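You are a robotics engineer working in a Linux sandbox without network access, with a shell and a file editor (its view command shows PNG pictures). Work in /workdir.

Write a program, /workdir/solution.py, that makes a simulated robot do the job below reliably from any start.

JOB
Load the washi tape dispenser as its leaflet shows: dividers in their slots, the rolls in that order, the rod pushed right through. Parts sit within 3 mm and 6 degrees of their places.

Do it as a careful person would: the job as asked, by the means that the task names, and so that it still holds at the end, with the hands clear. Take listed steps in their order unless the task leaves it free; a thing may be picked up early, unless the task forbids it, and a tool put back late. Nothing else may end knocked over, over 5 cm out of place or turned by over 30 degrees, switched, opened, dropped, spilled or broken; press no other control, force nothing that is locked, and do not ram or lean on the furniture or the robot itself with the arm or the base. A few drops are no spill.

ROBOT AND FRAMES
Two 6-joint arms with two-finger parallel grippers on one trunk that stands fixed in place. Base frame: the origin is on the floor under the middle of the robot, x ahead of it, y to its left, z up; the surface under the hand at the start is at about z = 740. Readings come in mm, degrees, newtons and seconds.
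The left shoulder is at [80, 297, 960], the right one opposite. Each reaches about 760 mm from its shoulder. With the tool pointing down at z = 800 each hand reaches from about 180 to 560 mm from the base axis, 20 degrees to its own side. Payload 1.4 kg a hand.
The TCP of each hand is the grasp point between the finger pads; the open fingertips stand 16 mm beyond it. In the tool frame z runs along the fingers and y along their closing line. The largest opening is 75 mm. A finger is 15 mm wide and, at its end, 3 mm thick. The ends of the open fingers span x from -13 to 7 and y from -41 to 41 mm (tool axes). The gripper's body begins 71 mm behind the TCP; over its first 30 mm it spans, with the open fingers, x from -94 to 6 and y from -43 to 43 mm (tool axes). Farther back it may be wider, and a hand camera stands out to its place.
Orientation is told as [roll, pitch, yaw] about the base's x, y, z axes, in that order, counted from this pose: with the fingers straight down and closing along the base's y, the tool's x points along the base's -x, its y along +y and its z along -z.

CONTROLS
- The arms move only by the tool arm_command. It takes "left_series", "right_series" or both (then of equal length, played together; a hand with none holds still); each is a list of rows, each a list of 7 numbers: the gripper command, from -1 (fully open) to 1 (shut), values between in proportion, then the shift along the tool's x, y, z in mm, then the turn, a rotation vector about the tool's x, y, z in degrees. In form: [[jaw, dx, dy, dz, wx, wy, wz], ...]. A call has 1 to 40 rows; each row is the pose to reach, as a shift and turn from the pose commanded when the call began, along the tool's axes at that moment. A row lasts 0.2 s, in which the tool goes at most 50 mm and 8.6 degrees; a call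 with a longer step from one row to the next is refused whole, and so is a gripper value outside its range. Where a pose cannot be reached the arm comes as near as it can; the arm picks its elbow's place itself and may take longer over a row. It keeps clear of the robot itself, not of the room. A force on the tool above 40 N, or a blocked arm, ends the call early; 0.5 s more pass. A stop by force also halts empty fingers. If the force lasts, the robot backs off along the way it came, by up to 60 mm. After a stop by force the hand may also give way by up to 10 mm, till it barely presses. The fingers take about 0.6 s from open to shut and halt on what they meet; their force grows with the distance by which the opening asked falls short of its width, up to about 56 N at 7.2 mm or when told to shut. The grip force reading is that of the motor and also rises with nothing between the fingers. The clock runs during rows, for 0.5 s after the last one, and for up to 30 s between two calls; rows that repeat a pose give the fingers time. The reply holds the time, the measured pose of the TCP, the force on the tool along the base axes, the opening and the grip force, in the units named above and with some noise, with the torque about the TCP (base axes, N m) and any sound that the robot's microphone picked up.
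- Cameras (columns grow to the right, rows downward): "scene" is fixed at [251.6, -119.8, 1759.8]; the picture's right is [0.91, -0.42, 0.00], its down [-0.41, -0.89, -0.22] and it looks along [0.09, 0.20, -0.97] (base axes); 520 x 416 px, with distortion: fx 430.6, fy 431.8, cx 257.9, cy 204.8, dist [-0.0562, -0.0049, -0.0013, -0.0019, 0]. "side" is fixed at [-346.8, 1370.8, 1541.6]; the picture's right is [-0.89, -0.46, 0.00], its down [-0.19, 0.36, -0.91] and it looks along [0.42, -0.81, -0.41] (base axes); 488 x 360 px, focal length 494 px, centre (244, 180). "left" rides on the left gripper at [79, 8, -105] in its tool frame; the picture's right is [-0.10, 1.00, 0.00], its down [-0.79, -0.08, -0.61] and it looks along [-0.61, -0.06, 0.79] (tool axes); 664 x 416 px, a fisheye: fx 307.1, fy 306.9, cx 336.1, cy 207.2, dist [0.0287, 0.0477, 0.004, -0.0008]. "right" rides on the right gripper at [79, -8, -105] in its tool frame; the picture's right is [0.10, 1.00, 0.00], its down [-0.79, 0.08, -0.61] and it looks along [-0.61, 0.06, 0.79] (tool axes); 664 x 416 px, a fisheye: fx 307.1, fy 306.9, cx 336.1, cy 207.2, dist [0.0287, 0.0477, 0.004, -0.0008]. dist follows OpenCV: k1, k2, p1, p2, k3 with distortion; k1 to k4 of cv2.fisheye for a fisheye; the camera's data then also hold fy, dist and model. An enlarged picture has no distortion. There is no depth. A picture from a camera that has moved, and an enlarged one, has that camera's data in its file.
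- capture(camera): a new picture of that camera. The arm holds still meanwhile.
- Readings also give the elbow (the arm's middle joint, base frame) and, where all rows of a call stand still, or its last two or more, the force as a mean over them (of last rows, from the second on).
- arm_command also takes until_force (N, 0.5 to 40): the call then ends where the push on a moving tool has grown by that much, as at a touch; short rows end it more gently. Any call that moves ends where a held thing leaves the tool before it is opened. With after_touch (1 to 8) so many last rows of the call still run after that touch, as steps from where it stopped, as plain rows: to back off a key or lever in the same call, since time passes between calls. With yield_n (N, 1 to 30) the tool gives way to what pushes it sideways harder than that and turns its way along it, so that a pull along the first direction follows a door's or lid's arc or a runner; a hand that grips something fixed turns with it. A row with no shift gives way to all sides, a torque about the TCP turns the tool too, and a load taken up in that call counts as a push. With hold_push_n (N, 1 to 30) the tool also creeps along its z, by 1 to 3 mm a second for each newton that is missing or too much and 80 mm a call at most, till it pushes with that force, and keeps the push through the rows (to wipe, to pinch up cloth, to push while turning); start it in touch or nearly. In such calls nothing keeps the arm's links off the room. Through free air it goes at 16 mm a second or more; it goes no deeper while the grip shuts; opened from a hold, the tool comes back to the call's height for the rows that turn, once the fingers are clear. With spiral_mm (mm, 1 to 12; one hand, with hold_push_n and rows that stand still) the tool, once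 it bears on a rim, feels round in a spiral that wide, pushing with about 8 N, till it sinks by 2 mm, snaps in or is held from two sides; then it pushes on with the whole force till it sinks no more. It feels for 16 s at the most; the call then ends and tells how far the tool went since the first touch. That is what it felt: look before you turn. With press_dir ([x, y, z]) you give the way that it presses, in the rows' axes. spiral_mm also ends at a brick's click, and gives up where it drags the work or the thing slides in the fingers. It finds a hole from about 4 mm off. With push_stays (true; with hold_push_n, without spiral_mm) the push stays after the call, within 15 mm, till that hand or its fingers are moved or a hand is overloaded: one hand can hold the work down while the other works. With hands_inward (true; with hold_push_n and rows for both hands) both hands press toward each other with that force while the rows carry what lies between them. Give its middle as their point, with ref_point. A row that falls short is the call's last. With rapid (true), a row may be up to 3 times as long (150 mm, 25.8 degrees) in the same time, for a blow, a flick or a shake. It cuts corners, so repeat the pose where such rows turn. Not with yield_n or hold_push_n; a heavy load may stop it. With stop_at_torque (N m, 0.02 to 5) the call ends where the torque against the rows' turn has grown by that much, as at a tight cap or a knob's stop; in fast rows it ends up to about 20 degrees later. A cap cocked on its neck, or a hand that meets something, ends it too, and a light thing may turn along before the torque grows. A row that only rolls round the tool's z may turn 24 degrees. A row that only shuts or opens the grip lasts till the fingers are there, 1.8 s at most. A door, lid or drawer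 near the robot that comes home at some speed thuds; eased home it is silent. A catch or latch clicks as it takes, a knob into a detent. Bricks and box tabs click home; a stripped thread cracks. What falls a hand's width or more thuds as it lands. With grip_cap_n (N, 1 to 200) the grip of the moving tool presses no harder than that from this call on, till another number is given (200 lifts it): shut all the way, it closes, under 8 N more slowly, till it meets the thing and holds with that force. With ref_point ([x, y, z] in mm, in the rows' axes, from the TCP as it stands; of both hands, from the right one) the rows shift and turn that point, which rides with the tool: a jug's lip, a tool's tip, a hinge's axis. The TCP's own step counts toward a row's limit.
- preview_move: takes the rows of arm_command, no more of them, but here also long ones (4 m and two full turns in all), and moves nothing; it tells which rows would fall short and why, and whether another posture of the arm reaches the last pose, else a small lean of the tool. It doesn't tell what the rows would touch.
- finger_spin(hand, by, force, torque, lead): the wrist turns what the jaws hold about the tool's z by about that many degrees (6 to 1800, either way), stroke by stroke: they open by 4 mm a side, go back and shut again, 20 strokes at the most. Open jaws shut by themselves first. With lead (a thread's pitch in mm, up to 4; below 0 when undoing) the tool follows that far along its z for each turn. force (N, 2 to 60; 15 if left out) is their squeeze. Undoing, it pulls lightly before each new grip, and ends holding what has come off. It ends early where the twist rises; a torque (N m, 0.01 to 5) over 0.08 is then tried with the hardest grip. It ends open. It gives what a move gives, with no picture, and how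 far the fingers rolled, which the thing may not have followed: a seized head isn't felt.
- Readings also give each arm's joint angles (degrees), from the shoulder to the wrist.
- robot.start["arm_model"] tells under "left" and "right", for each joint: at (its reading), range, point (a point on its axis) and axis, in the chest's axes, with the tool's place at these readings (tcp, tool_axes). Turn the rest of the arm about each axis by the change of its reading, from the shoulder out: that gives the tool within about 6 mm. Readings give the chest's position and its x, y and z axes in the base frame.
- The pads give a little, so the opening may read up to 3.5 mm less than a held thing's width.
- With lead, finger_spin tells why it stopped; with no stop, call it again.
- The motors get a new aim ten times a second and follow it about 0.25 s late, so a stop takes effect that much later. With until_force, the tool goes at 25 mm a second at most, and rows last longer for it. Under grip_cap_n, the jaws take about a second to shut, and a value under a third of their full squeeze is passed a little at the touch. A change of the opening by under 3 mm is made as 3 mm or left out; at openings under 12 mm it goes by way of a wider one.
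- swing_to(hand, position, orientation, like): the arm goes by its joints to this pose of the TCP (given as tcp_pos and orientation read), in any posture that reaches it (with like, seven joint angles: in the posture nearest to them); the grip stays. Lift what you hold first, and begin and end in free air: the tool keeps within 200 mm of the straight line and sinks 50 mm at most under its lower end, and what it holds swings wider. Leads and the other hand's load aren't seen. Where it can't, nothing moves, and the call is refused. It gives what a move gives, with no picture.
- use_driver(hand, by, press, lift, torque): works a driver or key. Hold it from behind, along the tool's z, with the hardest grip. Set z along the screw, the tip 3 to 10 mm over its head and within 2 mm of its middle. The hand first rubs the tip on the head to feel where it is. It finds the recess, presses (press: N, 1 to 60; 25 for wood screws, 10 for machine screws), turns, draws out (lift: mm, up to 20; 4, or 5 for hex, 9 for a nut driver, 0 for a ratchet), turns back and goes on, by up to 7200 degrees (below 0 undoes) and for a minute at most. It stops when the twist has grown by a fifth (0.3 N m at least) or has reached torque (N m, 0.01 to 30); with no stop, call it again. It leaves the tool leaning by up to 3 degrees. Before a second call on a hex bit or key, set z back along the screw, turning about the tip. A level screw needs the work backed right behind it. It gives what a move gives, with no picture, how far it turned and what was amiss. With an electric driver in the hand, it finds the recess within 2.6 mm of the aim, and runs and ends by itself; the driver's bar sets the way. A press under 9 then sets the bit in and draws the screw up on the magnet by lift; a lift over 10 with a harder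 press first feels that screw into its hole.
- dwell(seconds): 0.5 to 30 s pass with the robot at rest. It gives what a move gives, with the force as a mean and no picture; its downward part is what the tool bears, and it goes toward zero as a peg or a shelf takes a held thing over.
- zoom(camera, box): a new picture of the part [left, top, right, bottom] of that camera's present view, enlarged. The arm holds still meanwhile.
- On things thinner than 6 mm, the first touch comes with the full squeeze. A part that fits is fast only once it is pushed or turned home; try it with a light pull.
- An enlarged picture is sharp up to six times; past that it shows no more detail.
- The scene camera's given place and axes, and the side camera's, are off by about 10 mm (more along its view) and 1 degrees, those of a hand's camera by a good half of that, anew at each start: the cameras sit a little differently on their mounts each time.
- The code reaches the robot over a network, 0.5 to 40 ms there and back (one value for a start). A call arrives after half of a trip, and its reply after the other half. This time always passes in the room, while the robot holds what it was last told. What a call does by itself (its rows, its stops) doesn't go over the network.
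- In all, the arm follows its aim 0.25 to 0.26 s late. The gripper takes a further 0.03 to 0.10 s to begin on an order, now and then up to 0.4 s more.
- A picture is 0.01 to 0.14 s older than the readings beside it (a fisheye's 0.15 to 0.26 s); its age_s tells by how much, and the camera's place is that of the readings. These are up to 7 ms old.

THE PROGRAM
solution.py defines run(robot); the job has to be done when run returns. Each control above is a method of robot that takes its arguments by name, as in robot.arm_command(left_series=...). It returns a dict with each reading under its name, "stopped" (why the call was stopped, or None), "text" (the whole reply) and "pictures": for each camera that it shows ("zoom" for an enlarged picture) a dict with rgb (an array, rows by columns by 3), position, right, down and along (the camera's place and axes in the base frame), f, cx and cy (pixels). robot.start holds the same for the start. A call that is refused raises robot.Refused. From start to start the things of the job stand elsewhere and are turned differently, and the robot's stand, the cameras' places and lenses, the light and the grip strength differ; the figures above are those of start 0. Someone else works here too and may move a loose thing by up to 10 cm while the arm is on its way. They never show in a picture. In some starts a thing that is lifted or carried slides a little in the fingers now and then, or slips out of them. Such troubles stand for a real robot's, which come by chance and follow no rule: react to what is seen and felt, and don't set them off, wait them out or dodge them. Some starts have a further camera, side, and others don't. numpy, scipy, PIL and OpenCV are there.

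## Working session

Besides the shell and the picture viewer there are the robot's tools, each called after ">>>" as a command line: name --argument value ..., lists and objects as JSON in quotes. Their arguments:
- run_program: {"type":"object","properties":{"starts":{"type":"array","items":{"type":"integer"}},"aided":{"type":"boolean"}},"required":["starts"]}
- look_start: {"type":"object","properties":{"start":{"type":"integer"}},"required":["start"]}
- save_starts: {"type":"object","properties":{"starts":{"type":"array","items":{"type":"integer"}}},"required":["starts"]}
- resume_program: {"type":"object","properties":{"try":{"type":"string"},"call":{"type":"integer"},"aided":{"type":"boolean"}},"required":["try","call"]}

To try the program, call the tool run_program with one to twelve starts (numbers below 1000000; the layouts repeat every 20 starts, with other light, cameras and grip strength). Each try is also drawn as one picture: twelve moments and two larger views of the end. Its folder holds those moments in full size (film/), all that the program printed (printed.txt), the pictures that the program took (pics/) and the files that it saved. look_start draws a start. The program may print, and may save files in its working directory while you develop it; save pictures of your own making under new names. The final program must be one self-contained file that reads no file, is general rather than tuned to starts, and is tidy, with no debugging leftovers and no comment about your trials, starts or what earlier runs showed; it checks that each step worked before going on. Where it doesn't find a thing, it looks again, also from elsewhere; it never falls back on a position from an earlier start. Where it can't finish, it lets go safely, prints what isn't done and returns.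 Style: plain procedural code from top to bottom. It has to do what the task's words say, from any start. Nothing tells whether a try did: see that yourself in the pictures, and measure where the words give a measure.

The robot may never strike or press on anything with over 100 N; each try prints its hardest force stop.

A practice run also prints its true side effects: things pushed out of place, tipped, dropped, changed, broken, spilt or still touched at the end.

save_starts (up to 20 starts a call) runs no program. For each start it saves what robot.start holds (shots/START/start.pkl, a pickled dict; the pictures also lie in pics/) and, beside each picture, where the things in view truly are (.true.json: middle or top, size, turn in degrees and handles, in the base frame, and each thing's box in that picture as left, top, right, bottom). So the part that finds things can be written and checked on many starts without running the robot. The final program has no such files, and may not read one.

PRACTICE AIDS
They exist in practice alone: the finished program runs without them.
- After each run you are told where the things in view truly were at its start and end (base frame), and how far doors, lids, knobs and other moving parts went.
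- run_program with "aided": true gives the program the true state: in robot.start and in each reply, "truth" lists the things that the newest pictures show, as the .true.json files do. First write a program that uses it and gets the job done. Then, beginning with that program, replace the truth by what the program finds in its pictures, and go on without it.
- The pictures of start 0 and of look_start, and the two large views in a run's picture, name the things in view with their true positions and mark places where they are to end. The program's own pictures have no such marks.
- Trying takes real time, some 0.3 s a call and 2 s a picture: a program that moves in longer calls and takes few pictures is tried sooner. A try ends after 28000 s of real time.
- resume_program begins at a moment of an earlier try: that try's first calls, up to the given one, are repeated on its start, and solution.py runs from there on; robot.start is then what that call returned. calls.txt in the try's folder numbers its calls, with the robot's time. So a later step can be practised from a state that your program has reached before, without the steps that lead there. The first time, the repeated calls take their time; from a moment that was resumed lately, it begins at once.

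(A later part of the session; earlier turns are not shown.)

View /tmp/b.png

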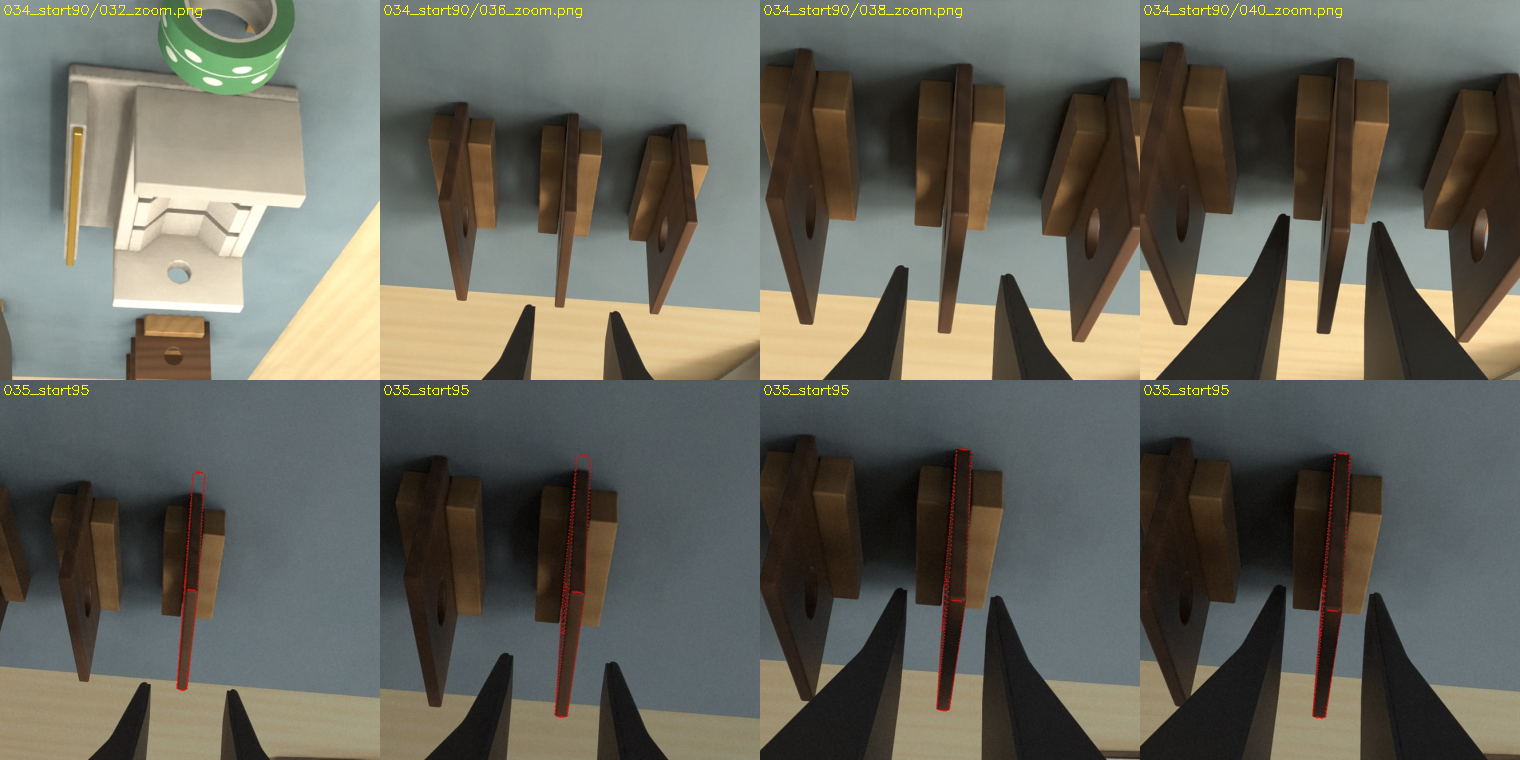

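```bash
cd /workdir && cat fin.sh && cat mk.sh && wc -l src/*.py final_v1.py && diff -rq src src_v7
```

```text
#!/bin/bash
cd /workdir; cat src/*.py | grep -v '#dev$' > solution.py; python3 -c "import solution"; python3 -m pyflakes solution.py 2>/dev/null; grep -nE "log\(|draw\(|checkpoint|Counted" solution.py; wc -l solution.py
#!/bin/bash
cd /workdir; cat src/*.py dbg.py "$@" > solution.py; python3 -c "import solution"
   214 src/10_geometry.py
   235 src/20_fit.py
   272 src/30_arm.py
   228 src/40_survey.py
   482 src/50_parts.py
    92 src/60_main.py
  1489 final_v1.py
  3012 total
```

```bash
cd /workdir && ./fin.sh && cmp solution.py final_v1.py && sed -n 1,470p solution.py
```

```text
1489 solution.py
"""Load the washi tape dispenser: dividers, rolls in the leaflet's order, then the rod.

The arm's readings are too coarse for the fits, so each part is steered by the hand
cameras: edge models of the dispenser, the parts and the fingers are fitted to
enlarged pictures. Lengths are in mm, angles in degrees, poses are 4 x 4 matrices.
"""
import itertools

import cv2
import numpy as np
from numpy.linalg import inv, norm
from scipy.spatial import ConvexHull
from scipy.spatial.transform import Rotation

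HANDS = ("left", "right")
OTHER = {"left": "right", "right": "left"}
TOOL_DOWN = np.diag([-1.0, 1.0, -1.0])
BOARD_Z = 748.0

# The dispenser's frame lies on the board under the middle of the trough,
# x away from the cutter, y along the rod towards the blind hole.
PITCH = 28.65
AXIS_Z = 37.4
WALL_Y = 64.9
WALL_TOP = 56.0
SLOT_TOP = 26.0
SLOT_FLOOR = 8.0
ROD_LENGTH = 125.0

# Hue from, hue to, least saturation.
COLOURS = {"pink": (300, 365, 0.15), "yellow": (41, 64, 0.42), "green": (105, 172, 0.2), "blue": (217, 250, 0.36),
           "wood": (8, 39, 0.28), "board": (175, 217, 0.07), "printed blue": (205, 260, 0.17)}
ROLL_COLOURS = ("blue", "green", "pink", "yellow")


class Trouble(Exception):
    """A step that could not be done."""


# ---------------------------------------------------------------- poses

def rotation(vector):
    return Rotation.from_rotvec(np.array(vector, float), degrees=True).as_matrix()


def rotvec(matrix):
    return Rotation.from_matrix(matrix).as_rotvec(degrees=True)


def frame(place=(0, 0, 0), axes=np.eye(3)):
    pose = np.eye(4)
    pose[:3, :3], pose[:3, 3] = axes, place
    return pose


def step(x=0.0, y=0.0, z=0.0, rx=0.0, ry=0.0, rz=0.0):
    return frame((x, y, z), rotation((rx, ry, rz)))


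def twist(pose):
    """Shift and rotation vector of a pose: the inverse of step."""
    return np.r_[pose[:3, 3], rotvec(pose[:3, :3])]


def apply(pose, points):
    return np.asarray(points, float) @ pose[:3, :3].T + pose[:3, 3]


def shifted(pose, shift):
    return frame(pose[:3, 3] + shift, pose[:3, :3])


def gap(goal, pose):
    """Shift and turn from a pose to a goal, along the base axes."""
    return np.r_[goal[:3, 3] - pose[:3, 3], rotvec(goal[:3, :3] @ pose[:3, :3].T)]


def displaced(pose, change):
    """The pose after a shift and turn along the base axes: the inverse of gap."""
    return frame(pose[:3, 3] + change[:3], rotation(change[3:]) @ pose[:3, :3])


def tool_axes(yaw=0.0, lean_x=0.0, lean_y=0.0):
    """Fingers down, turned by yaw, then leaning to point towards +y and +x."""
    return rotation((0, -lean_x, 0)) @ rotation((lean_y, 0, 0)) @ rotation((0, 0, yaw)) @ TOOL_DOWN


# ---------------------------------------------------------------- edge models

def new_shape():
    """Edge points with their directions, convex solids with their corners, and turned profiles of (radius, y)."""
    return {"points": np.zeros((0, 3)), "ways": np.zeros((0, 3)), "solids": [], "corners": [], "profiles": []}


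def line_points(a, b, spacing):
    a, b = np.array(a, float), np.array(b, float)
    length = norm(b - a)
    count = max(2, int(length / spacing))
    along = np.linspace(0.9, length - 0.9, count) / length
    return a + along[:, None] * (b - a), np.tile((b - a) / length, (count, 1))


def add_edges(shape, points, ways):
    shape["points"] = np.vstack([shape["points"], points])
    shape["ways"] = np.vstack([shape["ways"], ways])


def add_path(shape, corners, spacing=2.5):
    for a, b in zip(corners, corners[1:]):
        add_edges(shape, *line_points(a, b, spacing))


def add_solid(shape, corners):
    planes = np.unique(ConvexHull(np.array(corners, float)).equations.round(4), axis=0)
    shape["solids"].append(planes + [0, 0, 0, 0.3])
    shape["corners"].extend(corners)


def box_corners(xs, ys, zs):
    return [(x, y, z) for x in xs for y in ys for z in zs]


def add_box(shape, xs, ys, zs, spacing=2.5, underside=True):
    for x, y in zip(np.repeat(xs, 2), np.tile(ys, 2)):
        add_path(shape, [(x, y, zs[0]), (x, y, zs[1])], spacing)
    for z in zs if underside else zs[1:]:
        add_path(shape, [(xs[i], ys[j], z) for i, j in ((0, 0), (0, 1), (1, 1), (1, 0), (0, 0))], spacing)
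    add_solid(shape, box_corners(xs, ys, zs))


def circle(radius, y, count, z=0.0):
    angles = np.arange(count) * 2 * np.pi / count
    return np.c_[radius * np.cos(angles), np.full(count, y), z + radius * np.sin(angles)]


def add_ring(shape, radius, y, count, z=0.0):
    add_edges(shape, circle(radius, y, count, z), np.cross(circle(1.0, 0.0, count), (0, 1, 0)))


def add_turned(shape, profile):
    shape["profiles"].append(np.array(profile, float))
    add_solid(shape, np.vstack([circle(radius, y, 16) for radius, y in profile]))


def dispenser_shape():
    shape = new_shape()
    add_box(shape, (-63.8, 35.7), (-64.8, 64.8), (0, 7.2), 4)
    add_box(shape, (-62.7, -55.9), (-62.6, 62.6), (7.2, 29.9), 4, False)
    add_box(shape, (-61.1, -57.4), (-62.6, 62.6), (29.9, 34), 4, False)
    add_solid(shape, box_corners((-12, 12), (-55, 55), (0, 14.1)))
    profile = [(0, 14.15), (10.1, 14.15), (22, SLOT_TOP), (28.35, SLOT_TOP)]
    beds = np.array([-55, -PITCH - 2.35, 2.35 - PITCH, -2.35, 2.35, PITCH - 2.35, PITCH + 2.35, 55]).reshape(4, 2)
    for side in (-1, 1):
        add_box(shape, (-35.7, 35.7), (side * 55.1, side * 64.8), (7.2, 55.75), 2.5, False)
        add_solid(shape, box_corners((side * 28.35, side * 35.7), (-55, 55), (0, SLOT_TOP)))
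        add_path(shape, [(side * 35.7, y, SLOT_TOP) for y in (-55, 55)], 4)
        for bed in beds:
            add_solid(shape, [(side * x, y, h) for x, z in profile[1:] for h in (0, z) for y in bed])
            for x, z in profile[1:3]:
                add_path(shape, [(side * x, y, z) for y in bed], 5)
        for y in beds.ravel()[1:-1]:
            add_path(shape, [(side * x, y, z) for x, z in profile])
    for y in (-64.8, -55.1, 55.1):
        add_ring(shape, 6.4, y, 20, AXIS_Z)
    return shape


def divider_shape():
    """The frame lies in the middle of the lower edge. The short edges weigh much, as they tell the distance edge-on."""
    shape = new_shape()
    add_box(shape, (-27.85, 27.85), (-1.88, 1.88), (0.15, 47.85), 1.3)
    for x, z in itertools.product((-27.85, 27.85), (0.15, 47.85)):
        add_path(shape, [(x, -1.88, z), (x, 1.88, z)], 0.3)
    for y in (-1.9, 1.9):
        add_ring(shape, 6.9, y, 24, 29.1)
    return shape


def roll_shape():
    shape = new_shape()
    add_turned(shape, [(23, -10), (23, 10)])
    for y in (-10, 10):
        add_ring(shape, 23, y, 80)
        add_ring(shape, 16.5, y, 30)
    return shape


def rod_shape():
    """The frame lies where the shaft leaves the knob, y towards the tip."""
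    shape = new_shape()
    add_turned(shape, [(0, -20), (10, -20), (11.41, -19.41), (12, -18), (12, -2), (11.41, -0.59), (10, 0), (0, 0)])
    add_turned(shape, [(6, 0), (6, 122), (4, 125), (0, 125)])
    add_ring(shape, 6, 0.1, 12)
    return shape


def hand_shape(width):
    """The fingers' outline as their own camera sees it, and the gripper's bulk."""
    shape = new_shape()
    for side in (-1, 1):
        outline = [(-63.2, 2.5, -50), (-8.3, 0, 16), (6, 0, 16), (6, 2.8, 16), (6, 7.45, -11.4), (6, 17.1, -35)]
        outline = [(x, side * (width / 2 + y), z) for x, y, z in outline]
        add_path(shape, outline, 1.5)
        for near, far in (((17, -9, 4), (-12, -33, 8.5)), ((-12, -33, 8.5), (-71, -82, 33))):
            add_solid(shape, [(x, side * (width / 2 + y), z) for z, back, thick in (near, far)
                              for x in (7, back) for y in (-0.8, thick)])
    add_solid(shape, box_corners((-94, 8), (-55, 55), (-110, -65)))
    add_solid(shape, box_corners((-76, -12), (-32, 32), (-200, -110)))
    return shape


DISPENSER, DIVIDER, ROLL, ROD = dispenser_shape(), divider_shape(), roll_shape(), rod_shape()


# ---------------------------------------------------------------- fitting models to pictures

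def camera_pose(picture):
    axes = np.column_stack([picture["right"], picture["down"], picture["along"]])
    return frame(picture["position"], Rotation.from_matrix(axes).as_matrix())


def project(lens, points):
    """Pixels of points given in the camera's frame; enlarged pictures have no distortion."""
    flat = points[..., :2] / np.maximum(points[..., 2:], 1.0)
    if lens.get("model") == "fisheye":
        radius = np.maximum(norm(flat, axis=-1, keepdims=True), 1e-9)
        angle = np.arctan(radius)
        flat = flat / radius * angle * (1 + sum(k * angle ** (2 * i + 2) for i, k in enumerate(lens["dist"])))
    return flat * (lens["f"], lens.get("fy", lens["f"])) + (lens["cx"], lens["cy"])


def make_view(picture, pose):
    """A picture prepared for edge fitting, taken by a camera at the given pose."""
    image = cv2.GaussianBlur(16 * np.sqrt(picture["rgb"].astype(np.float32) + 4), (0, 0), 0.9)
    grain = np.median(norm(cv2.Sobel(image, -1, 1, 0), axis=2)) / 8
    small = cv2.resize(image, None, fx=0.5, fy=0.5, interpolation=cv2.INTER_AREA)
    gx, gy = cv2.Sobel(small, -1, 1, 0) / 8, cv2.Sobel(small, -1, 0, 1) / 8
    angles = np.arange(8) * np.pi / 8
    slopes = [norm(gx * np.cos(a) + gy * np.sin(a), axis=2).astype(np.float32) for a in angles]
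    maps = []
    for k in range(8):
        edge = np.clip((slopes[k] - 2.5 * slopes[k - 4] - grain) / 9, 0, 1).astype(np.float32)
        maps.append(cv2.GaussianBlur(cv2.dilate(edge, np.ones((2, 2))), (0, 0), 1.0)[::2, ::2])
    return {"lens": picture, "pose": pose, "image": image, "least": max(1.6, 3 * grain), "maps": np.array(maps)}


def without_stripes(view):
    """The view without thin bright lines, which could be taken for edges."""
    rgb = cv2.morphologyEx(view["lens"]["rgb"], cv2.MORPH_OPEN, np.ones((7, 7)))
    return make_view(dict(view["lens"], rgb=rgb), view["pose"])


def hidden(shape, pose, eye, points):
    """Which points lie behind or within the shape's solids, seen from the eye."""
    eye, points = apply(inv(pose), eye), apply(inv(pose), points)
    covered = np.zeros(len(points), bool)
    for planes in shape["solids"]:
        rate = (points - eye) @ planes[:, :3].T
        rate[rate == 0] = 1e-12
        cross = -(planes[:, :3] @ eye + planes[:, 3]) / rate
        covered |= np.where(rate < 0, cross, 0).max(1) < np.where(rate > 0, cross, 1).min(1).clip(max=1)
    return covered


def outline_of(profile, eye):
    """Points and directions of a turned profile's outline, seen from the eye: its flanks and its rims."""
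    pieces, reach = [], np.hypot(eye[0], eye[2])
    for (radius, y0), (other, y1) in zip(profile, profile[1:]):
        if radius == other < reach:
            for angle in np.arctan2(eye[2], eye[0]) + np.array([-1, 1]) * np.arccos(radius / reach):
                x, z = radius * np.cos(angle), radius * np.sin(angle)
                pieces.append(line_points((x, y0, z), (x, y1, z), 1.5))
    radial, slopes = circle(1.0, 0.0, 64), np.diff(profile, axis=0)
    for k, (radius, y) in enumerate(profile[1:-1]):
        before, after = (dy * (radial @ eye - radius) > dr * (eye[1] - y) for dr, dy in slopes[k:k + 2])
        pieces.append((circle(radius, y, 64)[before != after], np.cross(radial, (0, 1, 0))[before != after]))
    return pieces


def visible_edges(view, shape, pose, screens):
    """The shape's edge points, with their directions, that the view should show."""
    eye = view["pose"][:3, 3]
    pieces = [(shape["points"], shape["ways"])]
    for profile in shape["profiles"]:
        pieces += outline_of(profile, apply(inv(pose), eye))
    points, ways = map(np.vstack, zip(*pieces))
    placed = apply(pose, points)
    seen = ~hidden(shape, pose, eye, placed) if shape.get("opaque", True) else np.ones(len(points), bool)
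    for other, other_pose in screens:
        seen &= ~hidden(other, other_pose, eye, placed)
    local = apply(inv(view["pose"]), placed)
    pixels = project(view["lens"], local)
    seen &= (local[:, 2] > 20) & (pixels > 4).all(1) & (pixels < np.array(view["image"].shape[1::-1]) - 5).all(1)
    return points[seen], ways[seen]


def edge_pixels(view, pose, points, ways):
    """Pixels of edge points and the edges' normals in the picture."""
    to_camera = inv(view["pose"]) @ pose
    pixels = project(view["lens"], apply(to_camera, points))
    along = project(view["lens"], apply(to_camera, points + 0.1 * ways)) - pixels
    return pixels, along[:, ::-1] * (1, -1) / np.maximum(norm(along, axis=1, keepdims=True), 1e-9)


def nearest_edges(view, pixels, normals, reach):
    """How far along each normal the likeliest edge lies, and how strong it is (0 to 1)."""
    offsets = np.arange(-int(reach) - 3, int(reach) + 4, dtype=float)
    lines = []
    for aside in (-2, 0, 2):
        at = pixels[:, None] + offsets[:, None] * normals[:, None] + aside * normals[:, None, ::-1] * (1, -1)
        lines.append(cv2.remap(view["image"], at.astype(np.float32), None, cv2.INTER_LINEAR,
                               borderMode=cv2.BORDER_REPLICATE))
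    profile = sum(lines) / 3
    slope = norm(profile[:, 2:] - profile[:, :-2], axis=2) / 2
    slope -= 0.5 * norm(lines[2] - lines[0], axis=2)[:, 1:-1] / 4
    before, here, after = slope[:, :-2], slope[:, 1:-1], slope[:, 2:]
    places = offsets[2:-2] + np.clip((after - before) / (2 * (2 * here - before - after) + 1e-6), -0.5, 0.5)
    peaks = (here > before) & (here >= after) & (here > view["least"])
    strength = np.where(peaks, np.sqrt(np.clip(here / 14, 0, 1)), 0)
    best = (strength * np.exp(-(places / reach) ** 2)).argmax(1)
    rows = np.arange(len(best))
    return places[rows, best], strength[rows, best]


def relative_poses(sightings):
    return [inv(view["pose"]) @ pose for view, _, pose, _ in sightings]


def adjust(scene, state, spread, ties=lambda state: np.zeros(1)):
    """Draw models onto the nearest edges in the pictures.

    scene(state) lists the sightings as (view, shape, pose, screens). The state is
    expected within spread of zero, and ties(state) is to be zero as well.
    Gives the state, and each sighting's met and shown edges.
    """
    weights = 1 / np.array(spread, float) ** 2
    here = relative_poses(scene(state))
    nudges = 0.01 * np.eye(len(state))
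    nudged = [relative_poses(scene(state + nudge)) for nudge in nudges]
    follows = [np.transpose([twist(inv(pose) @ moved[k]) / 0.01 for moved in nudged]) for k, pose in enumerate(here)]
    strain = np.array([(ties(state + nudge) - ties(state)) / 0.01 for nudge in nudges])
    for reach in (10, 7, 5, 3, 2):
        matches = {}
        for k, (view, shape, pose, screens) in enumerate(scene(state)):
            points, ways = visible_edges(view, shape, pose, screens)
            if len(points) >= 12:
                pixels, normals = edge_pixels(view, pose, points, ways)
                offset, strength = nearest_edges(view, pixels, normals, reach)
                matches[k] = (view["lens"], points, normals, pixels + offset[:, None] * normals, strength)
        for _ in range(3):
            stiffness, pull = np.diag(weights) + strain @ strain.T, -weights * state - strain @ ties(state)
            to_camera, counts = relative_poses(scene(state)), np.zeros((len(here), 2))
            for k, (lens, points, normals, found, strength) in matches.items():
                local = apply(to_camera[k], points)
                miss = ((found - project(lens, local)) * normals).sum(1)
                slope = np.c_[normals, -(normals * local[:, :2]).sum(1) / local[:, 2]]
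                slope = slope * lens["f"] / local[:, 2:] @ to_camera[k][:3, :3]
                jacobian = np.c_[slope, np.radians(np.cross(points, slope))] @ follows[k]
                trust = 0.3 * strength / (1 + (miss / (0.4 * reach)) ** 2) ** 2
                stiffness += jacobian.T @ (trust[:, None] * jacobian)
                pull += jacobian.T @ (trust * miss)
                counts[k] = (strength * np.exp(-(miss / 1.5) ** 2)).sum(), len(points)
            state = state + np.linalg.solve(stiffness, pull)
    return state, counts


def share_of(counts):
    met, shown = np.sum(counts, axis=0)
    return met / (shown + 15)


def worst_share(counts):
    return min([share_of([count]) for count in counts if count[1] > 40], default=0.0)


def refine(views, shape, pose, guess, spread, screens):
    """Fit one model, starting at a pose. Gives its pose and the share of its edges that are met."""
    state, counts = adjust(lambda state: [(view, shape, guess @ step(*state), screens) for view in views],
                           twist(inv(guess) @ pose), spread)
    return guess @ step(*state), share_of(counts)


def edge_samples(view, shape, pose, screens):
    """Some of the visible edge points in the camera's frame, the edge map that each looks to, and what each weighs."""
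    points, ways = visible_edges(view, shape, pose, screens)
    thin = len(points) // 250 + 1
    points, ways = points[::thin], ways[::thin]
    normals = edge_pixels(view, pose, points, ways)[1]
    bins = np.round(np.arctan2(normals[:, 1], normals[:, 0]) * 8 / np.pi).astype(int) % 8
    return apply(inv(view["pose"]) @ pose, points), bins, 1 / (len(points) + 15 / thin)


def best_shifts(view, shape, pose, screens, span):
    """Slide the model across the picture by up to span mm. Gives the two best places, each as (match, pose)."""
    points, bins, weight = edge_samples(view, shape, pose, screens)
    if len(points) < 12:
        return [(0.0, pose)] * 2
    sight = points.mean(0)
    cell = 4 * sight[2] / view["lens"]["f"]
    cells = int(min(60, np.ceil(span / cell)))
    maps = np.pad(view["maps"], ((0, 0), (cells, cells + 1), (cells, cells + 1)))
    total, places = np.zeros((2 * cells + 1, 2 * cells + 1), np.float32), []
    for k, (u, v) in zip(bins, np.round(project(view["lens"], points) / 4).astype(int)):
        total += maps[k, v:v + 2 * cells + 1, u:u + 2 * cells + 1]
    for _ in range(2):
        _, match, _, (u, v) = cv2.minMaxLoc(total)
        aim = sight + cell * np.array([u - cells, v - cells, 0])
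        swing = step(0, 0, 0, *np.degrees(np.cross(sight, aim) / norm(sight) / norm(aim)))
        places.append((match * weight, view["pose"] @ swing @ inv(view["pose"]) @ pose))
        cv2.circle(total, (u, v), int(0.35 * cells), 0, -1)
    return places


def best_slides(sightings, tool, turn):
    """Turn a load between the jaws, and slide it there under all views. Gives the best changes, as (match, change)."""
    reach = np.arange(-20, 21)
    slides = np.array(box_corners(reach, [0], reach))
    turning, total, changes = step(z=8) @ step(ry=turn) @ step(z=-8), np.zeros(len(slides)), []
    for view, shape, pose, screens in sightings:
        points, bins, weight = edge_samples(view, shape, tool @ turning @ inv(tool) @ pose, screens)
        pixels = project(view["lens"], points + (slides @ tool[:3, :3].T @ view["pose"][:3, :3])[:, None])
        u, v = np.clip(np.round(pixels / 4).astype(int), 0, np.array(view["maps"].shape[:0:-1]) - 1).T
        total += weight * view["maps"][bins[:, None], v, u].sum(0)
    for _ in range(3):
        best = slides[total.argmax()]
        changes.append((total.max(), frame(best) @ turning))
        total[norm(slides - best, axis=1) < 4] = 0
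    return changes


def best_poses(matches, count):
    return [pose for _, pose in sorted(matches, key=lambda match: -match[0])[:count]]


def locate(views, shape, guess, spread, screens, trials, span, keep=4):
    """Slide each trial pose over the first view, refine the best ones, and give the winner."""
    firsts, seconds = zip(*(best_shifts(views[0], shape, trial, screens, span) for trial in trials))
    starts = [guess] + best_poses(firsts, keep) + best_poses(seconds, keep - 2)
    return max((refine(views, shape, pose, guess, spread, screens) for pose in starts), key=lambda fit: fit[1])


def swings(view, pose, turns, scales):
    """Trial poses: turned about the line of sight and moved along it."""
    eye = view["pose"][:3, 3]
    sight = pose[:3, 3] - eye
    return [frame(eye + scale * sight, rotation(turn * sight / norm(sight)) @ pose[:3, :3])
            for turn in turns for scale in scales]


# ---------------------------------------------------------------- the arms

JOINTS = [0, 1, 3, 4, 5, 6]
WRIST = (0, 0, -166)
# Likely sizes of an arm's offsets: one in each joint, then a shift and a turn that are the same everywhere.
OFFSET_SPREAD = (1.2, 1.2, 1.2, 3, 3, 3, 7, 7, 4, 0.7, 0.7, 0.7)


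def new_rig(robot):
    """All that the program knows while it runs."""
    rig = {"robot": robot, "readings": dict(robot.start), "arms": robot.start["arm_model"],
           "dispenser": frame(), "seated": [], "braced": False}
    for hand in HANDS:
        lens = robot.start["pictures"][hand]
        rig[hand] = {"lens": lens, "mount": inv(read_pose(rig, hand)) @ camera_pose(lens), "calibrated": False,
                     "gains": white_balance(lens["rgb"]), "jaw": -1.0, "offsets": np.zeros(12), "held": None,
                     "home": read_pose(rig, hand)}
    return rig


def call(rig, control, **arguments):
```

```bash
cd /workdir && sed -n 470,935p solution.py
```

```text
def call(rig, control, **arguments):
    try:
        reply = getattr(rig["robot"], control)(**arguments)
    except rig["robot"].Refused as refusal:
        raise Trouble(f"the robot refused a call ({refusal})")
    rig["readings"].update(reply)
    return reply


def reading(rig, hand, name):
    return np.array(rig["readings"][hand + "_" + name], float)


def read_pose(rig, hand):
    axes = Rotation.from_euler("xyz", reading(rig, hand, "orientation"), degrees=True).as_matrix()
    return frame(reading(rig, hand, "tcp_pos"), axes @ TOOL_DOWN)


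def joint_angles(rig, hand):
    return reading(rig, hand, "joint angles")[JOINTS]


def kinematics(rig, hand, angles):
    """The tool's pose at these joint angles, and its Jacobian (per degree)."""
    model = rig["arms"][hand]
    chain, axes, points = frame(rig["readings"]["chest position"]), [], []
    for joint, angle in zip(JOINTS, angles):
        axis, point = np.array(model["axis"][joint]), np.array(model["point"][joint])
        axes.append(chain[:3, :3] @ axis)
        points.append(apply(chain, point))
        turn = rotation(axis * (angle - model["at"][joint]))
        chain = chain @ frame(point - turn @ point, turn)
    pose = chain @ frame(model["tcp"], np.array(model["tool_axes"]).T)
    return pose, np.vstack([np.radians(np.cross(axes, pose[:3, 3] - np.array(points))).T, np.transpose(axes)])


def offset_effects(rig, hand, angles):
    return np.c_[kinematics(rig, hand, angles)[1], np.eye(6)] * OFFSET_SPREAD


def arm_error(rig, hand, angles):
    """The shift and turn from the tool's reading to its true pose at these joint angles."""
    return offset_effects(rig, hand, angles) @ rig[hand]["offsets"]


def tool_pose(rig, hand):
    """Where the tool truly is: the reading, corrected by what the camera last saw."""
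    return displaced(read_pose(rig, hand), arm_error(rig, hand, joint_angles(rig, hand)))


def correct(rig, hand, pose):
    """Take the tool to be at this pose, by the smallest offsets that explain its reading."""
    effects = offset_effects(rig, hand, joint_angles(rig, hand))
    rig[hand]["offsets"] = np.linalg.pinv(effects) @ gap(pose, read_pose(rig, hand))


def posture(rig, hand, goal):
    """The joint angles that bring the tool nearest to a pose, and by how much they miss it."""
    angles, scale = joint_angles(rig, hand), np.array([1, 1, 1, 3, 3, 3])
    bias = gap(read_pose(rig, hand), kinematics(rig, hand, angles)[0])
    for _ in range(30):
        pose, jacobian = kinematics(rig, hand, angles)
        miss = gap(goal, displaced(pose, bias + arm_error(rig, hand, angles))) * scale
        if norm(miss) < 0.5:
            break
        jacobian = jacobian * scale[:, None]
        change = np.linalg.solve(jacobian.T @ jacobian + 0.02 * np.eye(6), jacobian.T @ miss)
        angles = angles + change * min(1, 25 / np.abs(change).max())
    return angles, norm(miss)


def leeway(rig, hand, goal):
    """Degrees that the tightest joint has left at this pose; below 0 where it can't be reached."""
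    angles, miss = posture(rig, hand, goal)
    low, high = np.array(rig["arms"][hand]["range"])[JOINTS].T
    return min((angles - low).min(), (high - angles).min(), (angles[2] - 20) / 2) if miss < 0.5 else -10 - miss


def play(rig, hand, changes, **options):
    """Run rows given as shifts and turns along the base axes."""
    axes = read_pose(rig, hand)[:3, :3]
    rows = [[rig[hand]["jaw"], *map(float, np.r_[change[:3] @ axes, change[3:] @ axes])] for change in changes]
    reply = call(rig, "arm_command", **{hand + "_series": rows}, **options)
    return reply


def move(rig, hand, goal, pace=30.0, **options):
    """Go straight to a pose, by at most pace mm a row."""
    change = gap(displaced(goal, -arm_error(rig, hand, posture(rig, hand, goal)[0])), read_pose(rig, hand))
    count = int(min(38, max(1, np.ceil(norm(change[:3]) / pace), np.ceil(norm(change[3:]) / 7))))
    reply = play(rig, hand, [change * min(1, (i + 1) / count) for i in range(count + 1)], **options)
    if reply["stopped"] and not options:
        raise Trouble(reply["stopped"])


def lift(rig, hand, height, pace=20.0):
    move(rig, hand, shifted(tool_pose(rig, hand), (0, 0, height)), pace)


def travel(rig, hand, goal):
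    """Go to a pose by way of a height that clears everything on the board."""
    here = tool_pose(rig, hand)
    height = BOARD_Z + 125
    if here[2, 3] < height - 10 and norm((goal - here)[:2, 3]) > 15:
        lift(rig, hand, height - here[2, 3])
    move(rig, hand, shifted(goal, (0, 0, max(0, height - goal[2, 3]))), 35)
    if goal[2, 3] < height:
        move(rig, hand, goal)


def set_jaws(rig, hand, width, **options):
    rig[hand]["jaw"] = float(np.clip(1 - width / 37.5, -1, 1))
    for _ in range(2):
        if not play(rig, hand, np.zeros((3, 6)), **options)["stopped"]:
            break


def press(rig, hand, changes, force):
    """Run rows given in the dispenser's axes while pressing down with a steady force."""
    axes = rig["dispenser"][:3, :3]
    changes = [np.r_[axes @ change[:3], axes @ change[3:]] for change in changes]
    play(rig, hand, changes, hold_push_n=force, press_dir=[-float(value) for value in read_pose(rig, hand)[2, :3]])


def zigzag(change, count):
    """Rows that make a change, then its opposite, and come back."""
    phases = 2 * np.pi * np.arange(1, count + 1) / count
    return np.outer(2 / np.pi * np.arcsin(np.sin(phases)), change)


def ramp(change, count, rise):
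    """Rows that make a change within the first rise of them, and keep it."""
    return np.outer(np.minimum(1, np.arange(1, count + 1) / rise), change)


# ---------------------------------------------------------------- looking with a hand

def held_pose(rig, hand):
    return tool_pose(rig, hand) @ rig[hand]["grip"]


def in_dispenser(rig, pose):
    return twist(inv(rig["dispenser"]) @ pose)


def loaded(rig, but=None):
    """The dispenser's shape, with its seated parts hiding what lies behind them."""
    parts = [part for part in rig["seated"] if part is not but]
    solids = [planes @ inv(part["place"]) for part in parts for planes in part["shape"]["solids"]]
    return dict(DISPENSER, solids=DISPENSER["solids"] + solids)


def screens_for(rig, part=None):
    """All known things that may hide a part, or else the dispenser."""
    screens = [(hand_shape(float(reading(rig, hand, "width"))), tool_pose(rig, hand)) for hand in HANDS]
    screens += [(rig[hand]["held"]["shape"], held_pose(rig, hand)) for hand in HANDS if rig[hand]["held"]]
    return screens + ([(loaded(rig, part), rig["dispenser"])] if part else [])


def look(rig, hand, points, margin):
    """An enlarged picture from a hand's camera that holds these points."""
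    pose, lens = tool_pose(rig, hand) @ rig[hand]["mount"], rig[hand]["lens"]
    size = np.array(lens["rgb"].shape[1::-1])
    pixels = np.clip(project(lens, apply(inv(pose), points)), 0, size)
    half = np.clip(np.ptp(pixels, axis=0).max() / 2 + margin, 50, size.min() / 2 - 1)
    middle = np.clip((pixels.min(0) + pixels.max(0)) / 2, half, size - half)
    box = [int(edge) for edge in (*(middle - half), *(middle + half))]
    return make_view(call(rig, "zoom", camera=hand, box=box)["pictures"]["zoom"], pose)


def calibrate_mount(rig, hand):
    """Find where the camera sits on the hand from the outline of the open fingers."""
    tool = tool_pose(rig, hand)
    fingers = dict(hand_shape(float(reading(rig, hand, "width"))), opaque=False)
    view = look(rig, hand, apply(tool, box_corners([5], (-50, 50), (16, -30))), 20)
    trials = swings(view, tool, [0], np.arange(0.88, 1.13, 0.02))
    found, share = locate([view], fingers, tool, (8, 8, 8, 0.5, 0.5, 0.5), [], trials, 16)
    if share > 0.55:
        rig[hand].update(mount=inv(found) @ view["pose"], calibrated=True)


def dispenser_points(pose):
    return apply(pose, box_corners((-50, 36), (-65, 65), (10, WALL_TOP)))


def tilts(view, pose, angle):
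    """Trial poses of the dispenser: as it is, then tilted towards and away from the camera."""
    pivot = frame(apply(pose, (0, 0, 30)), view["pose"][:3, :3])
    return [pivot @ step(rx=rx, ry=ry) @ inv(pivot) @ pose for rx in (0, -angle, angle) for ry in (0, -angle, angle)]


def fit_dispenser(view, shape, guess, screens, span):
    """The dispenser's pose in a view, within span mm of the guess, and how well it fits."""
    spread, fits = (20, 20, 20, 6, 6, 6), []
    if span <= 10:
        trials = swings(view, guess, (-1.5, 0, 1.5), (0.98, 1, 1.02))
        return locate([view], shape, guess, spread, screens, trials, span, 2)
    for start in tilts(view, guess, 6):
        trials = swings(view, start, range(-8, 9, 2), np.arange(0.8, 1.21, 0.04))
        pose, share = locate([view], shape, guess, spread, screens, trials, span)
        for _ in range(4):
            trials = [trial for tilt in tilts(view, pose, 4) for trial in swings(view, tilt, [0], (0.97, 1, 1.03))]
            before = share
            pose, share = locate([view], shape, pose, spread, screens, trials, 8)
            if share < before + 0.02:
                break
        fits.append((pose, share))
        if share > 0.6:
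            break
    return max(fits, key=lambda fit: fit[1])


def watch(rig, hand, span, points=np.zeros((0, 3))):
    """A view of the dispenser and of these points, with the hand's pose and the view's corrected by it."""
    known = rig["dispenser"]
    for span in (span, 45):
        view = look(rig, hand, np.vstack([dispenser_points(known), points]), 25 if span > 10 else 5)
        found, share = fit_dispenser(view, loaded(rig), known, screens_for(rig), span)
        view["pose"] = known @ inv(found) @ view["pose"]
        tool = view["pose"] @ inv(rig[hand]["mount"])
        error = gap(tool, read_pose(rig, hand))
        needed = np.interp(norm(gap(tool, tool_pose(rig, hand))[:3]), (5, 20), (0.47, 0.55))
        if share > needed and norm(error[:3]) < 50 and norm(error[3:]) < 20:
            correct(rig, hand, tool)
            return view
    raise Trouble("the dispenser is not where it was")


def outward(hand):
    return 1 if hand == "left" else -1


def clear_view(rig, hand):
    """Have an empty hand open wide with its next move, out of its camera's way."""
    if not rig[hand]["held"]:
        rig[hand]["jaw"] = -1.0


def take_post(rig, hand):
    """Put a hand where its camera sees the dispenser from the side."""
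    side = outward(hand)
    clear_view(rig, hand)
    travel(rig, hand, rig["dispenser"] @ frame((-40, side * 232, 190), tool_axes(-70 * side, 10, -32 * side)))
    watch(rig, hand, 40)


# ---------------------------------------------------------------- finding things by their colours

def white_balance(rgb):
    """Gains that make the gripper's body, at the foot of a hand's picture, grey."""
    rows, columns = rgb.shape[:2]
    body = rgb[int(0.89 * rows):int(0.975 * rows), int(0.36 * columns):int(0.65 * columns)].reshape(-1, 3) + 1.0
    tint = body[body.sum(1) <= np.percentile(body.sum(1), 70)].mean(0)
    return tint.mean() / tint


def colour_masks(rgb, gains):
    balanced = cv2.GaussianBlur((rgb * gains / 255).astype(np.float32), (0, 0), 0.8)
    hue, saturation, value = cv2.split(cv2.cvtColor(balanced, cv2.COLOR_RGB2HSV))
    masks = {name: ((hue - low) % 360 < high - low) & (saturation > least) & (value > 0.08)
             for name, (low, high, least) in COLOURS.items()}
    bright = np.median(value[masks["board"]]) if masks["board"].any() else 0.5
    masks["dark wood"] = masks["wood"] & (value < 0.8 * bright)
    masks["pale"] = ~masks["board"] & (saturation < 0.24) & (value > 0.6 * bright)
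    masks["paper"] = (saturation < 0.15) & (value > 0.3)
    return masks


def blobs(mask, closing, opening):
    """The mask's patches as arrays of rows and columns, the largest first."""
    mask = cv2.morphologyEx(mask.astype(np.uint8), cv2.MORPH_CLOSE, np.ones((closing, closing)))
    mask = cv2.morphologyEx(mask, cv2.MORPH_OPEN, np.ones((opening, opening)))
    _, labels, stats, _ = cv2.connectedComponentsWithStats(mask)
    largest = 1 + np.argsort(-stats[1:, cv2.CC_STAT_AREA])[:8]
    return [np.argwhere(labels == label) for label in largest]


def hull_mask(points, size):
    outline = cv2.convexHull(np.clip(points, -5000, 5000).astype(np.int32))
    return cv2.fillConvexPoly(np.zeros(size, np.uint8), outline, 1) > 0


def map_board(rig, hand, height):
    """A new picture laid onto a level plane over the board: its points and their colour masks."""
    picture = call(rig, "capture", camera=hand)["pictures"][hand]
    xs, ys = np.meshgrid(np.arange(100, 760, 2.5), np.arange(-600, 600, 2.5), indexing="ij")
    grid = np.dstack([xs, ys, np.full_like(xs, BOARD_Z + height)])
    local = apply(inv(tool_pose(rig, hand) @ rig[hand]["mount"]), grid)
    pixels = np.where(local[..., 2:] > 20, project(picture, local), -9).astype(np.float32)
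    flat = cv2.remap(picture["rgb"], pixels, None, cv2.INTER_LINEAR)
    masks = colour_masks(flat, rig[hand]["gains"])
    pieces = blobs(masks["board"], 1, 7)
    pieces = [piece[:, ::-1] for piece in pieces if len(piece) > len(pieces[0]) / 5]
    masks["on board"] = hull_mask(np.vstack(pieces), xs.shape) if pieces else np.ones(xs.shape, bool)
    return grid, masks


def square_up(rig, hands=HANDS):
    """Shift and turn the dispenser's pose till the wrists lie where their joints say."""
    read = np.array([apply(read_pose(rig, hand), WRIST) for hand in hands]) * (1, 1, 0)
    seen = np.array([apply(tool_pose(rig, hand), WRIST) for hand in hands]) * (1, 1, 0)
    read_line, seen_line = read[0] - read[-1], seen[0] - seen[-1]
    yaw = np.degrees(np.arctan2(np.cross(seen_line, read_line)[2], seen_line @ read_line))
    change = frame(read.mean(0)) @ step(rz=yaw) @ frame(-seen.mean(0))
    rig["dispenser"] = change @ rig["dispenser"]
    for hand in hands:
        correct(rig, hand, change @ tool_pose(rig, hand))


def take_lookout(rig, hand, x, y, z):
    """Put a hand high over the board; far out it leans, since the wrist bends no more."""
    clear_view(rig, hand)
    travel(rig, hand, frame((np.clip(x, 280, 500), y, z), tool_axes(0, max(0, x - 340) / 9)))


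def pale_patches(rig, hand):
    """Middles of the largest pale patches that a hand sees on the board."""
    grid, masks = map_board(rig, hand, 25)
    middles = [grid[tuple(patch.T)].mean(0) - (0, 0, 25) for patch in blobs(masks["pale"] & masks["on board"], 5, 9)]
    return [middle for middle in middles if middle[0] < 600 and abs(middle[1]) < 300][:2]


def spot_dispenser(rig, hand):
    """Go over to the pale patches on the board and try them for the dispenser. Gives whether it was found."""
    side, lookout = outward(hand), tool_pose(rig, hand)
    for rough in pale_patches(rig, hand):
        take_lookout(rig, hand, rough[0] - 40, side * max(side * rough[1] + 90, 20), 955)
        for middle in pale_patches(rig, hand)[:1]:
            view = look(rig, hand, dispenser_points(frame(middle)), 40)
            for yaw in (0, 16, -16, 32, -32):
                rig["dispenser"] = frame(middle) @ step(rz=yaw) @ step(14)
                found, share = fit_dispenser(view, loaded(rig), rig["dispenser"], screens_for(rig), 50)
                if share > 0.52 and abs(found[2, 3] - BOARD_Z) < 35 and norm(twist(found)[3:5]) < 12:
                    rig["dispenser"] = step(*found[:2, 3], BOARD_Z, rz=twist(found)[5])
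                    correct(rig, hand, rig["dispenser"] @ inv(found) @ tool_pose(rig, hand))
                    square_up(rig, [hand])
                    return True
    travel(rig, hand, lookout)
    return False


def sight_dispenser(rig):
    """Sight the dispenser from both sides. Gives whether it stands where it is thought to."""
    try:
        for hand in sorted(HANDS, key=lambda hand: abs(in_dispenser(rig, tool_pose(rig, hand))[1])):
            take_post(rig, hand)
    except Trouble:
        return False
    square_up(rig)
    return True


def find_dispenser(rig):
    """Look over the table from one pair of places after another, all with the elbows forward, clear of the wall."""
    for x, y in ((330, 230), (420, 230), (340, 320), (320, 140)):
        for hand in HANDS:
            rig[hand]["offsets"] = np.zeros(12)
            take_lookout(rig, hand, x, outward(hand) * y, 940)
            if not rig[hand]["calibrated"]:
                calibrate_mount(rig, hand)
        if all(rig[hand]["calibrated"] for hand in HANDS):
            if any(spot_dispenser(rig, hand) for hand in HANDS) and sight_dispenser(rig):
                return
    raise Trouble("the dispenser is not to be found")


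def take_bearings(rig):
    """Put both hands at their posts, and look for the dispenser anew if it has gone from its place."""
    if not sight_dispenser(rig):
        find_dispenser(rig)


def right_colour(rig, hand, view, part, pose):
    """Whether what the view shows at this pose has the part's colour; only rolls can be mixed up."""
    if part["shape"] is not ROLL:
        return True
    masks = colour_masks(view["lens"]["rgb"], rig[hand]["gains"])
    inside = hull_mask(project(view["lens"], apply(inv(view["pose"]) @ pose, ROLL["corners"])), masks["pink"].shape)
    return part["colour"] == max(ROLL_COLOURS, key=lambda name: (masks[name] & inside).sum())


def fit_standing(view, part, middle, screens, span):
    """The best fit of a part that stands on the board, turned any way, within span mm of a point."""
    eye, shape, slid = view["pose"][:3, 3], part["shape"], []
    for yaw in range(-part["turns"] // 2, part["turns"] // 2, part["yaw step"]):
        trial = frame(middle) @ step(rz=yaw) @ frame(-np.array(part["middle"]))
        for match, pose in best_shifts(view, shape, trial, screens, span):
            sight = pose[:3, 3] - eye
            slid.append((match, frame(eye + sight * (trial[2, 3] - eye[2]) / sight[2], trial[:3, :3])))
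    fits = [refine([view], shape, pose, pose, (8, 8, 2, 0.3, 0.01, 8), screens) for pose in best_poses(slid, 6)]
    return max(fits, key=lambda fit: fit[1])


def spot_part(rig, hand, part):
    """Try the patches of a part's colour outside the dispenser. Gives whether the part was found."""
    grid, masks = map_board(rig, hand, part["height"])
    eye = (tool_pose(rig, hand) @ rig[hand]["mount"])[:3, 3]
    rays = apply(rig["dispenser"], box_corners((-66, 38), (-68, 68), (0, 60))) - eye
    shadow = (eye + rays * (grid[0, 0, 2] - eye[2]) / rays[:, 2:] - grid[0, 0]) / 2.5
    near = cv2.dilate(masks["on board"].astype(np.uint8), np.ones((1 if part["colour"] == "wood" else 25,) * 2)) > 0
    fits = []
    for patch in blobs(masks[part["colour"]] & near & ~hull_mask(shadow[:, 1::-1], near.shape), 3, 2)[:3]:
        points = grid[tuple(patch.T)]
        middle = (points.min(0) + points.max(0)) / 2
        radius = norm(points - middle, axis=1).max()
        if 0.4 * part["radius"] < radius < part["radius"] + 70:
            span = max(12, radius - part["radius"] + 12)
            view = look(rig, hand, middle + np.array(box_corners(*[(-radius, radius)] * 2, (0,))), 15)
            pose, share = fit_standing(view, part, middle, screens_for(rig, part), span)
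            if share > 0.36 and right_colour(rig, hand, view, part, pose):
                fits.append((share, pose))
    if fits:
        part["place"] = inv(rig["dispenser"]) @ max(fits, key=lambda fit: fit[0])[1]
    return bool(fits)


def find_part(rig, part):
    """Look for a loose part with one hand and then the other, from one place after another."""
    for x, y, z in ((-65, 200, 205), (0, 260, 205), (-90, 120, 205), (-60, 320, 190)):
        for hand in (part["hand"], OTHER[part["hand"]]):
            take_post(rig, OTHER[hand])
            take_lookout(rig, hand, *apply(rig["dispenser"], (x, outward(hand) * y, z)))
            watch(rig, hand, 30)
            square_up(rig)
            if spot_part(rig, hand, part):
                return
    raise Trouble("the " + part["name"] + " is not to be found")


def cover(pixels, middle, radius):
    """The share of a disc that these pixels fill."""
    return (norm(pixels - middle, axis=1) < radius).sum() / (np.pi * radius ** 2)


def drawn_order(masks):
    """The colours of the largest row of four drawn rolls that has a knob at one end, that end last."""
    masks, sheet = dict(masks, blue=masks["printed blue"]), cv2.blur(masks["paper"] * 1.0, (91, 91)) > 0.45
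    patches = [[(len(patch), *patch.mean(0)) for patch in blobs(masks[name] & sheet, 3, 2)] for name in ROLL_COLOURS]
    wood, rows = np.argwhere(masks["wood"]), []
    for four in itertools.product(*patches):
        areas, points = np.array(four)[:, 0], np.array(four)[:, 1:]
        along, across = ((points - points.mean(0)) @ np.linalg.svd(points - points.mean(0))[2].T).T
        order, pitch = np.argsort(along), np.ptp(along) / 3
        uneven = max(np.abs(np.diff(along[order]) - pitch).max(), np.abs(across).max())
        if uneven > pitch / 4 or areas.min() < pitch ** 2 / 3:
            continue
        ends = points[order[[0, 3]]]
        knobs = [cover(wood, spot, 0.35 * pitch) for spot in ends + 0.42 * (ends - ends[::-1])]
        if max(knobs) > max(0.25, 3 * min(knobs)):
            rows.append((areas.sum(), [ROLL_COLOURS[k] for k in (order if knobs[1] > knobs[0] else order[::-1])]))
    return max(rows)[1] if rows else None


def read_leaflet(rig):
    """The rolls' colours from the blind end to the knob, as the leaflet behind the board shows them."""
    for y, lean in ((-60, 45), (-160, 45), (40, 45), (-60, 35), (-260, 45), (140, 45)):
        hand = "right" if y < 0 else "left"
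        take_bearings(rig)
        travel(rig, hand, rig["dispenser"] @ frame((-10, y, 190), tool_axes(0, lean)))
        rgb = call(rig, "capture", camera=hand)["pictures"][hand]["rgb"]
        order = drawn_order(colour_masks(rgb, rig[hand]["gains"]))
        if order:
            return order
    raise Trouble("the leaflet is not to be read")
```

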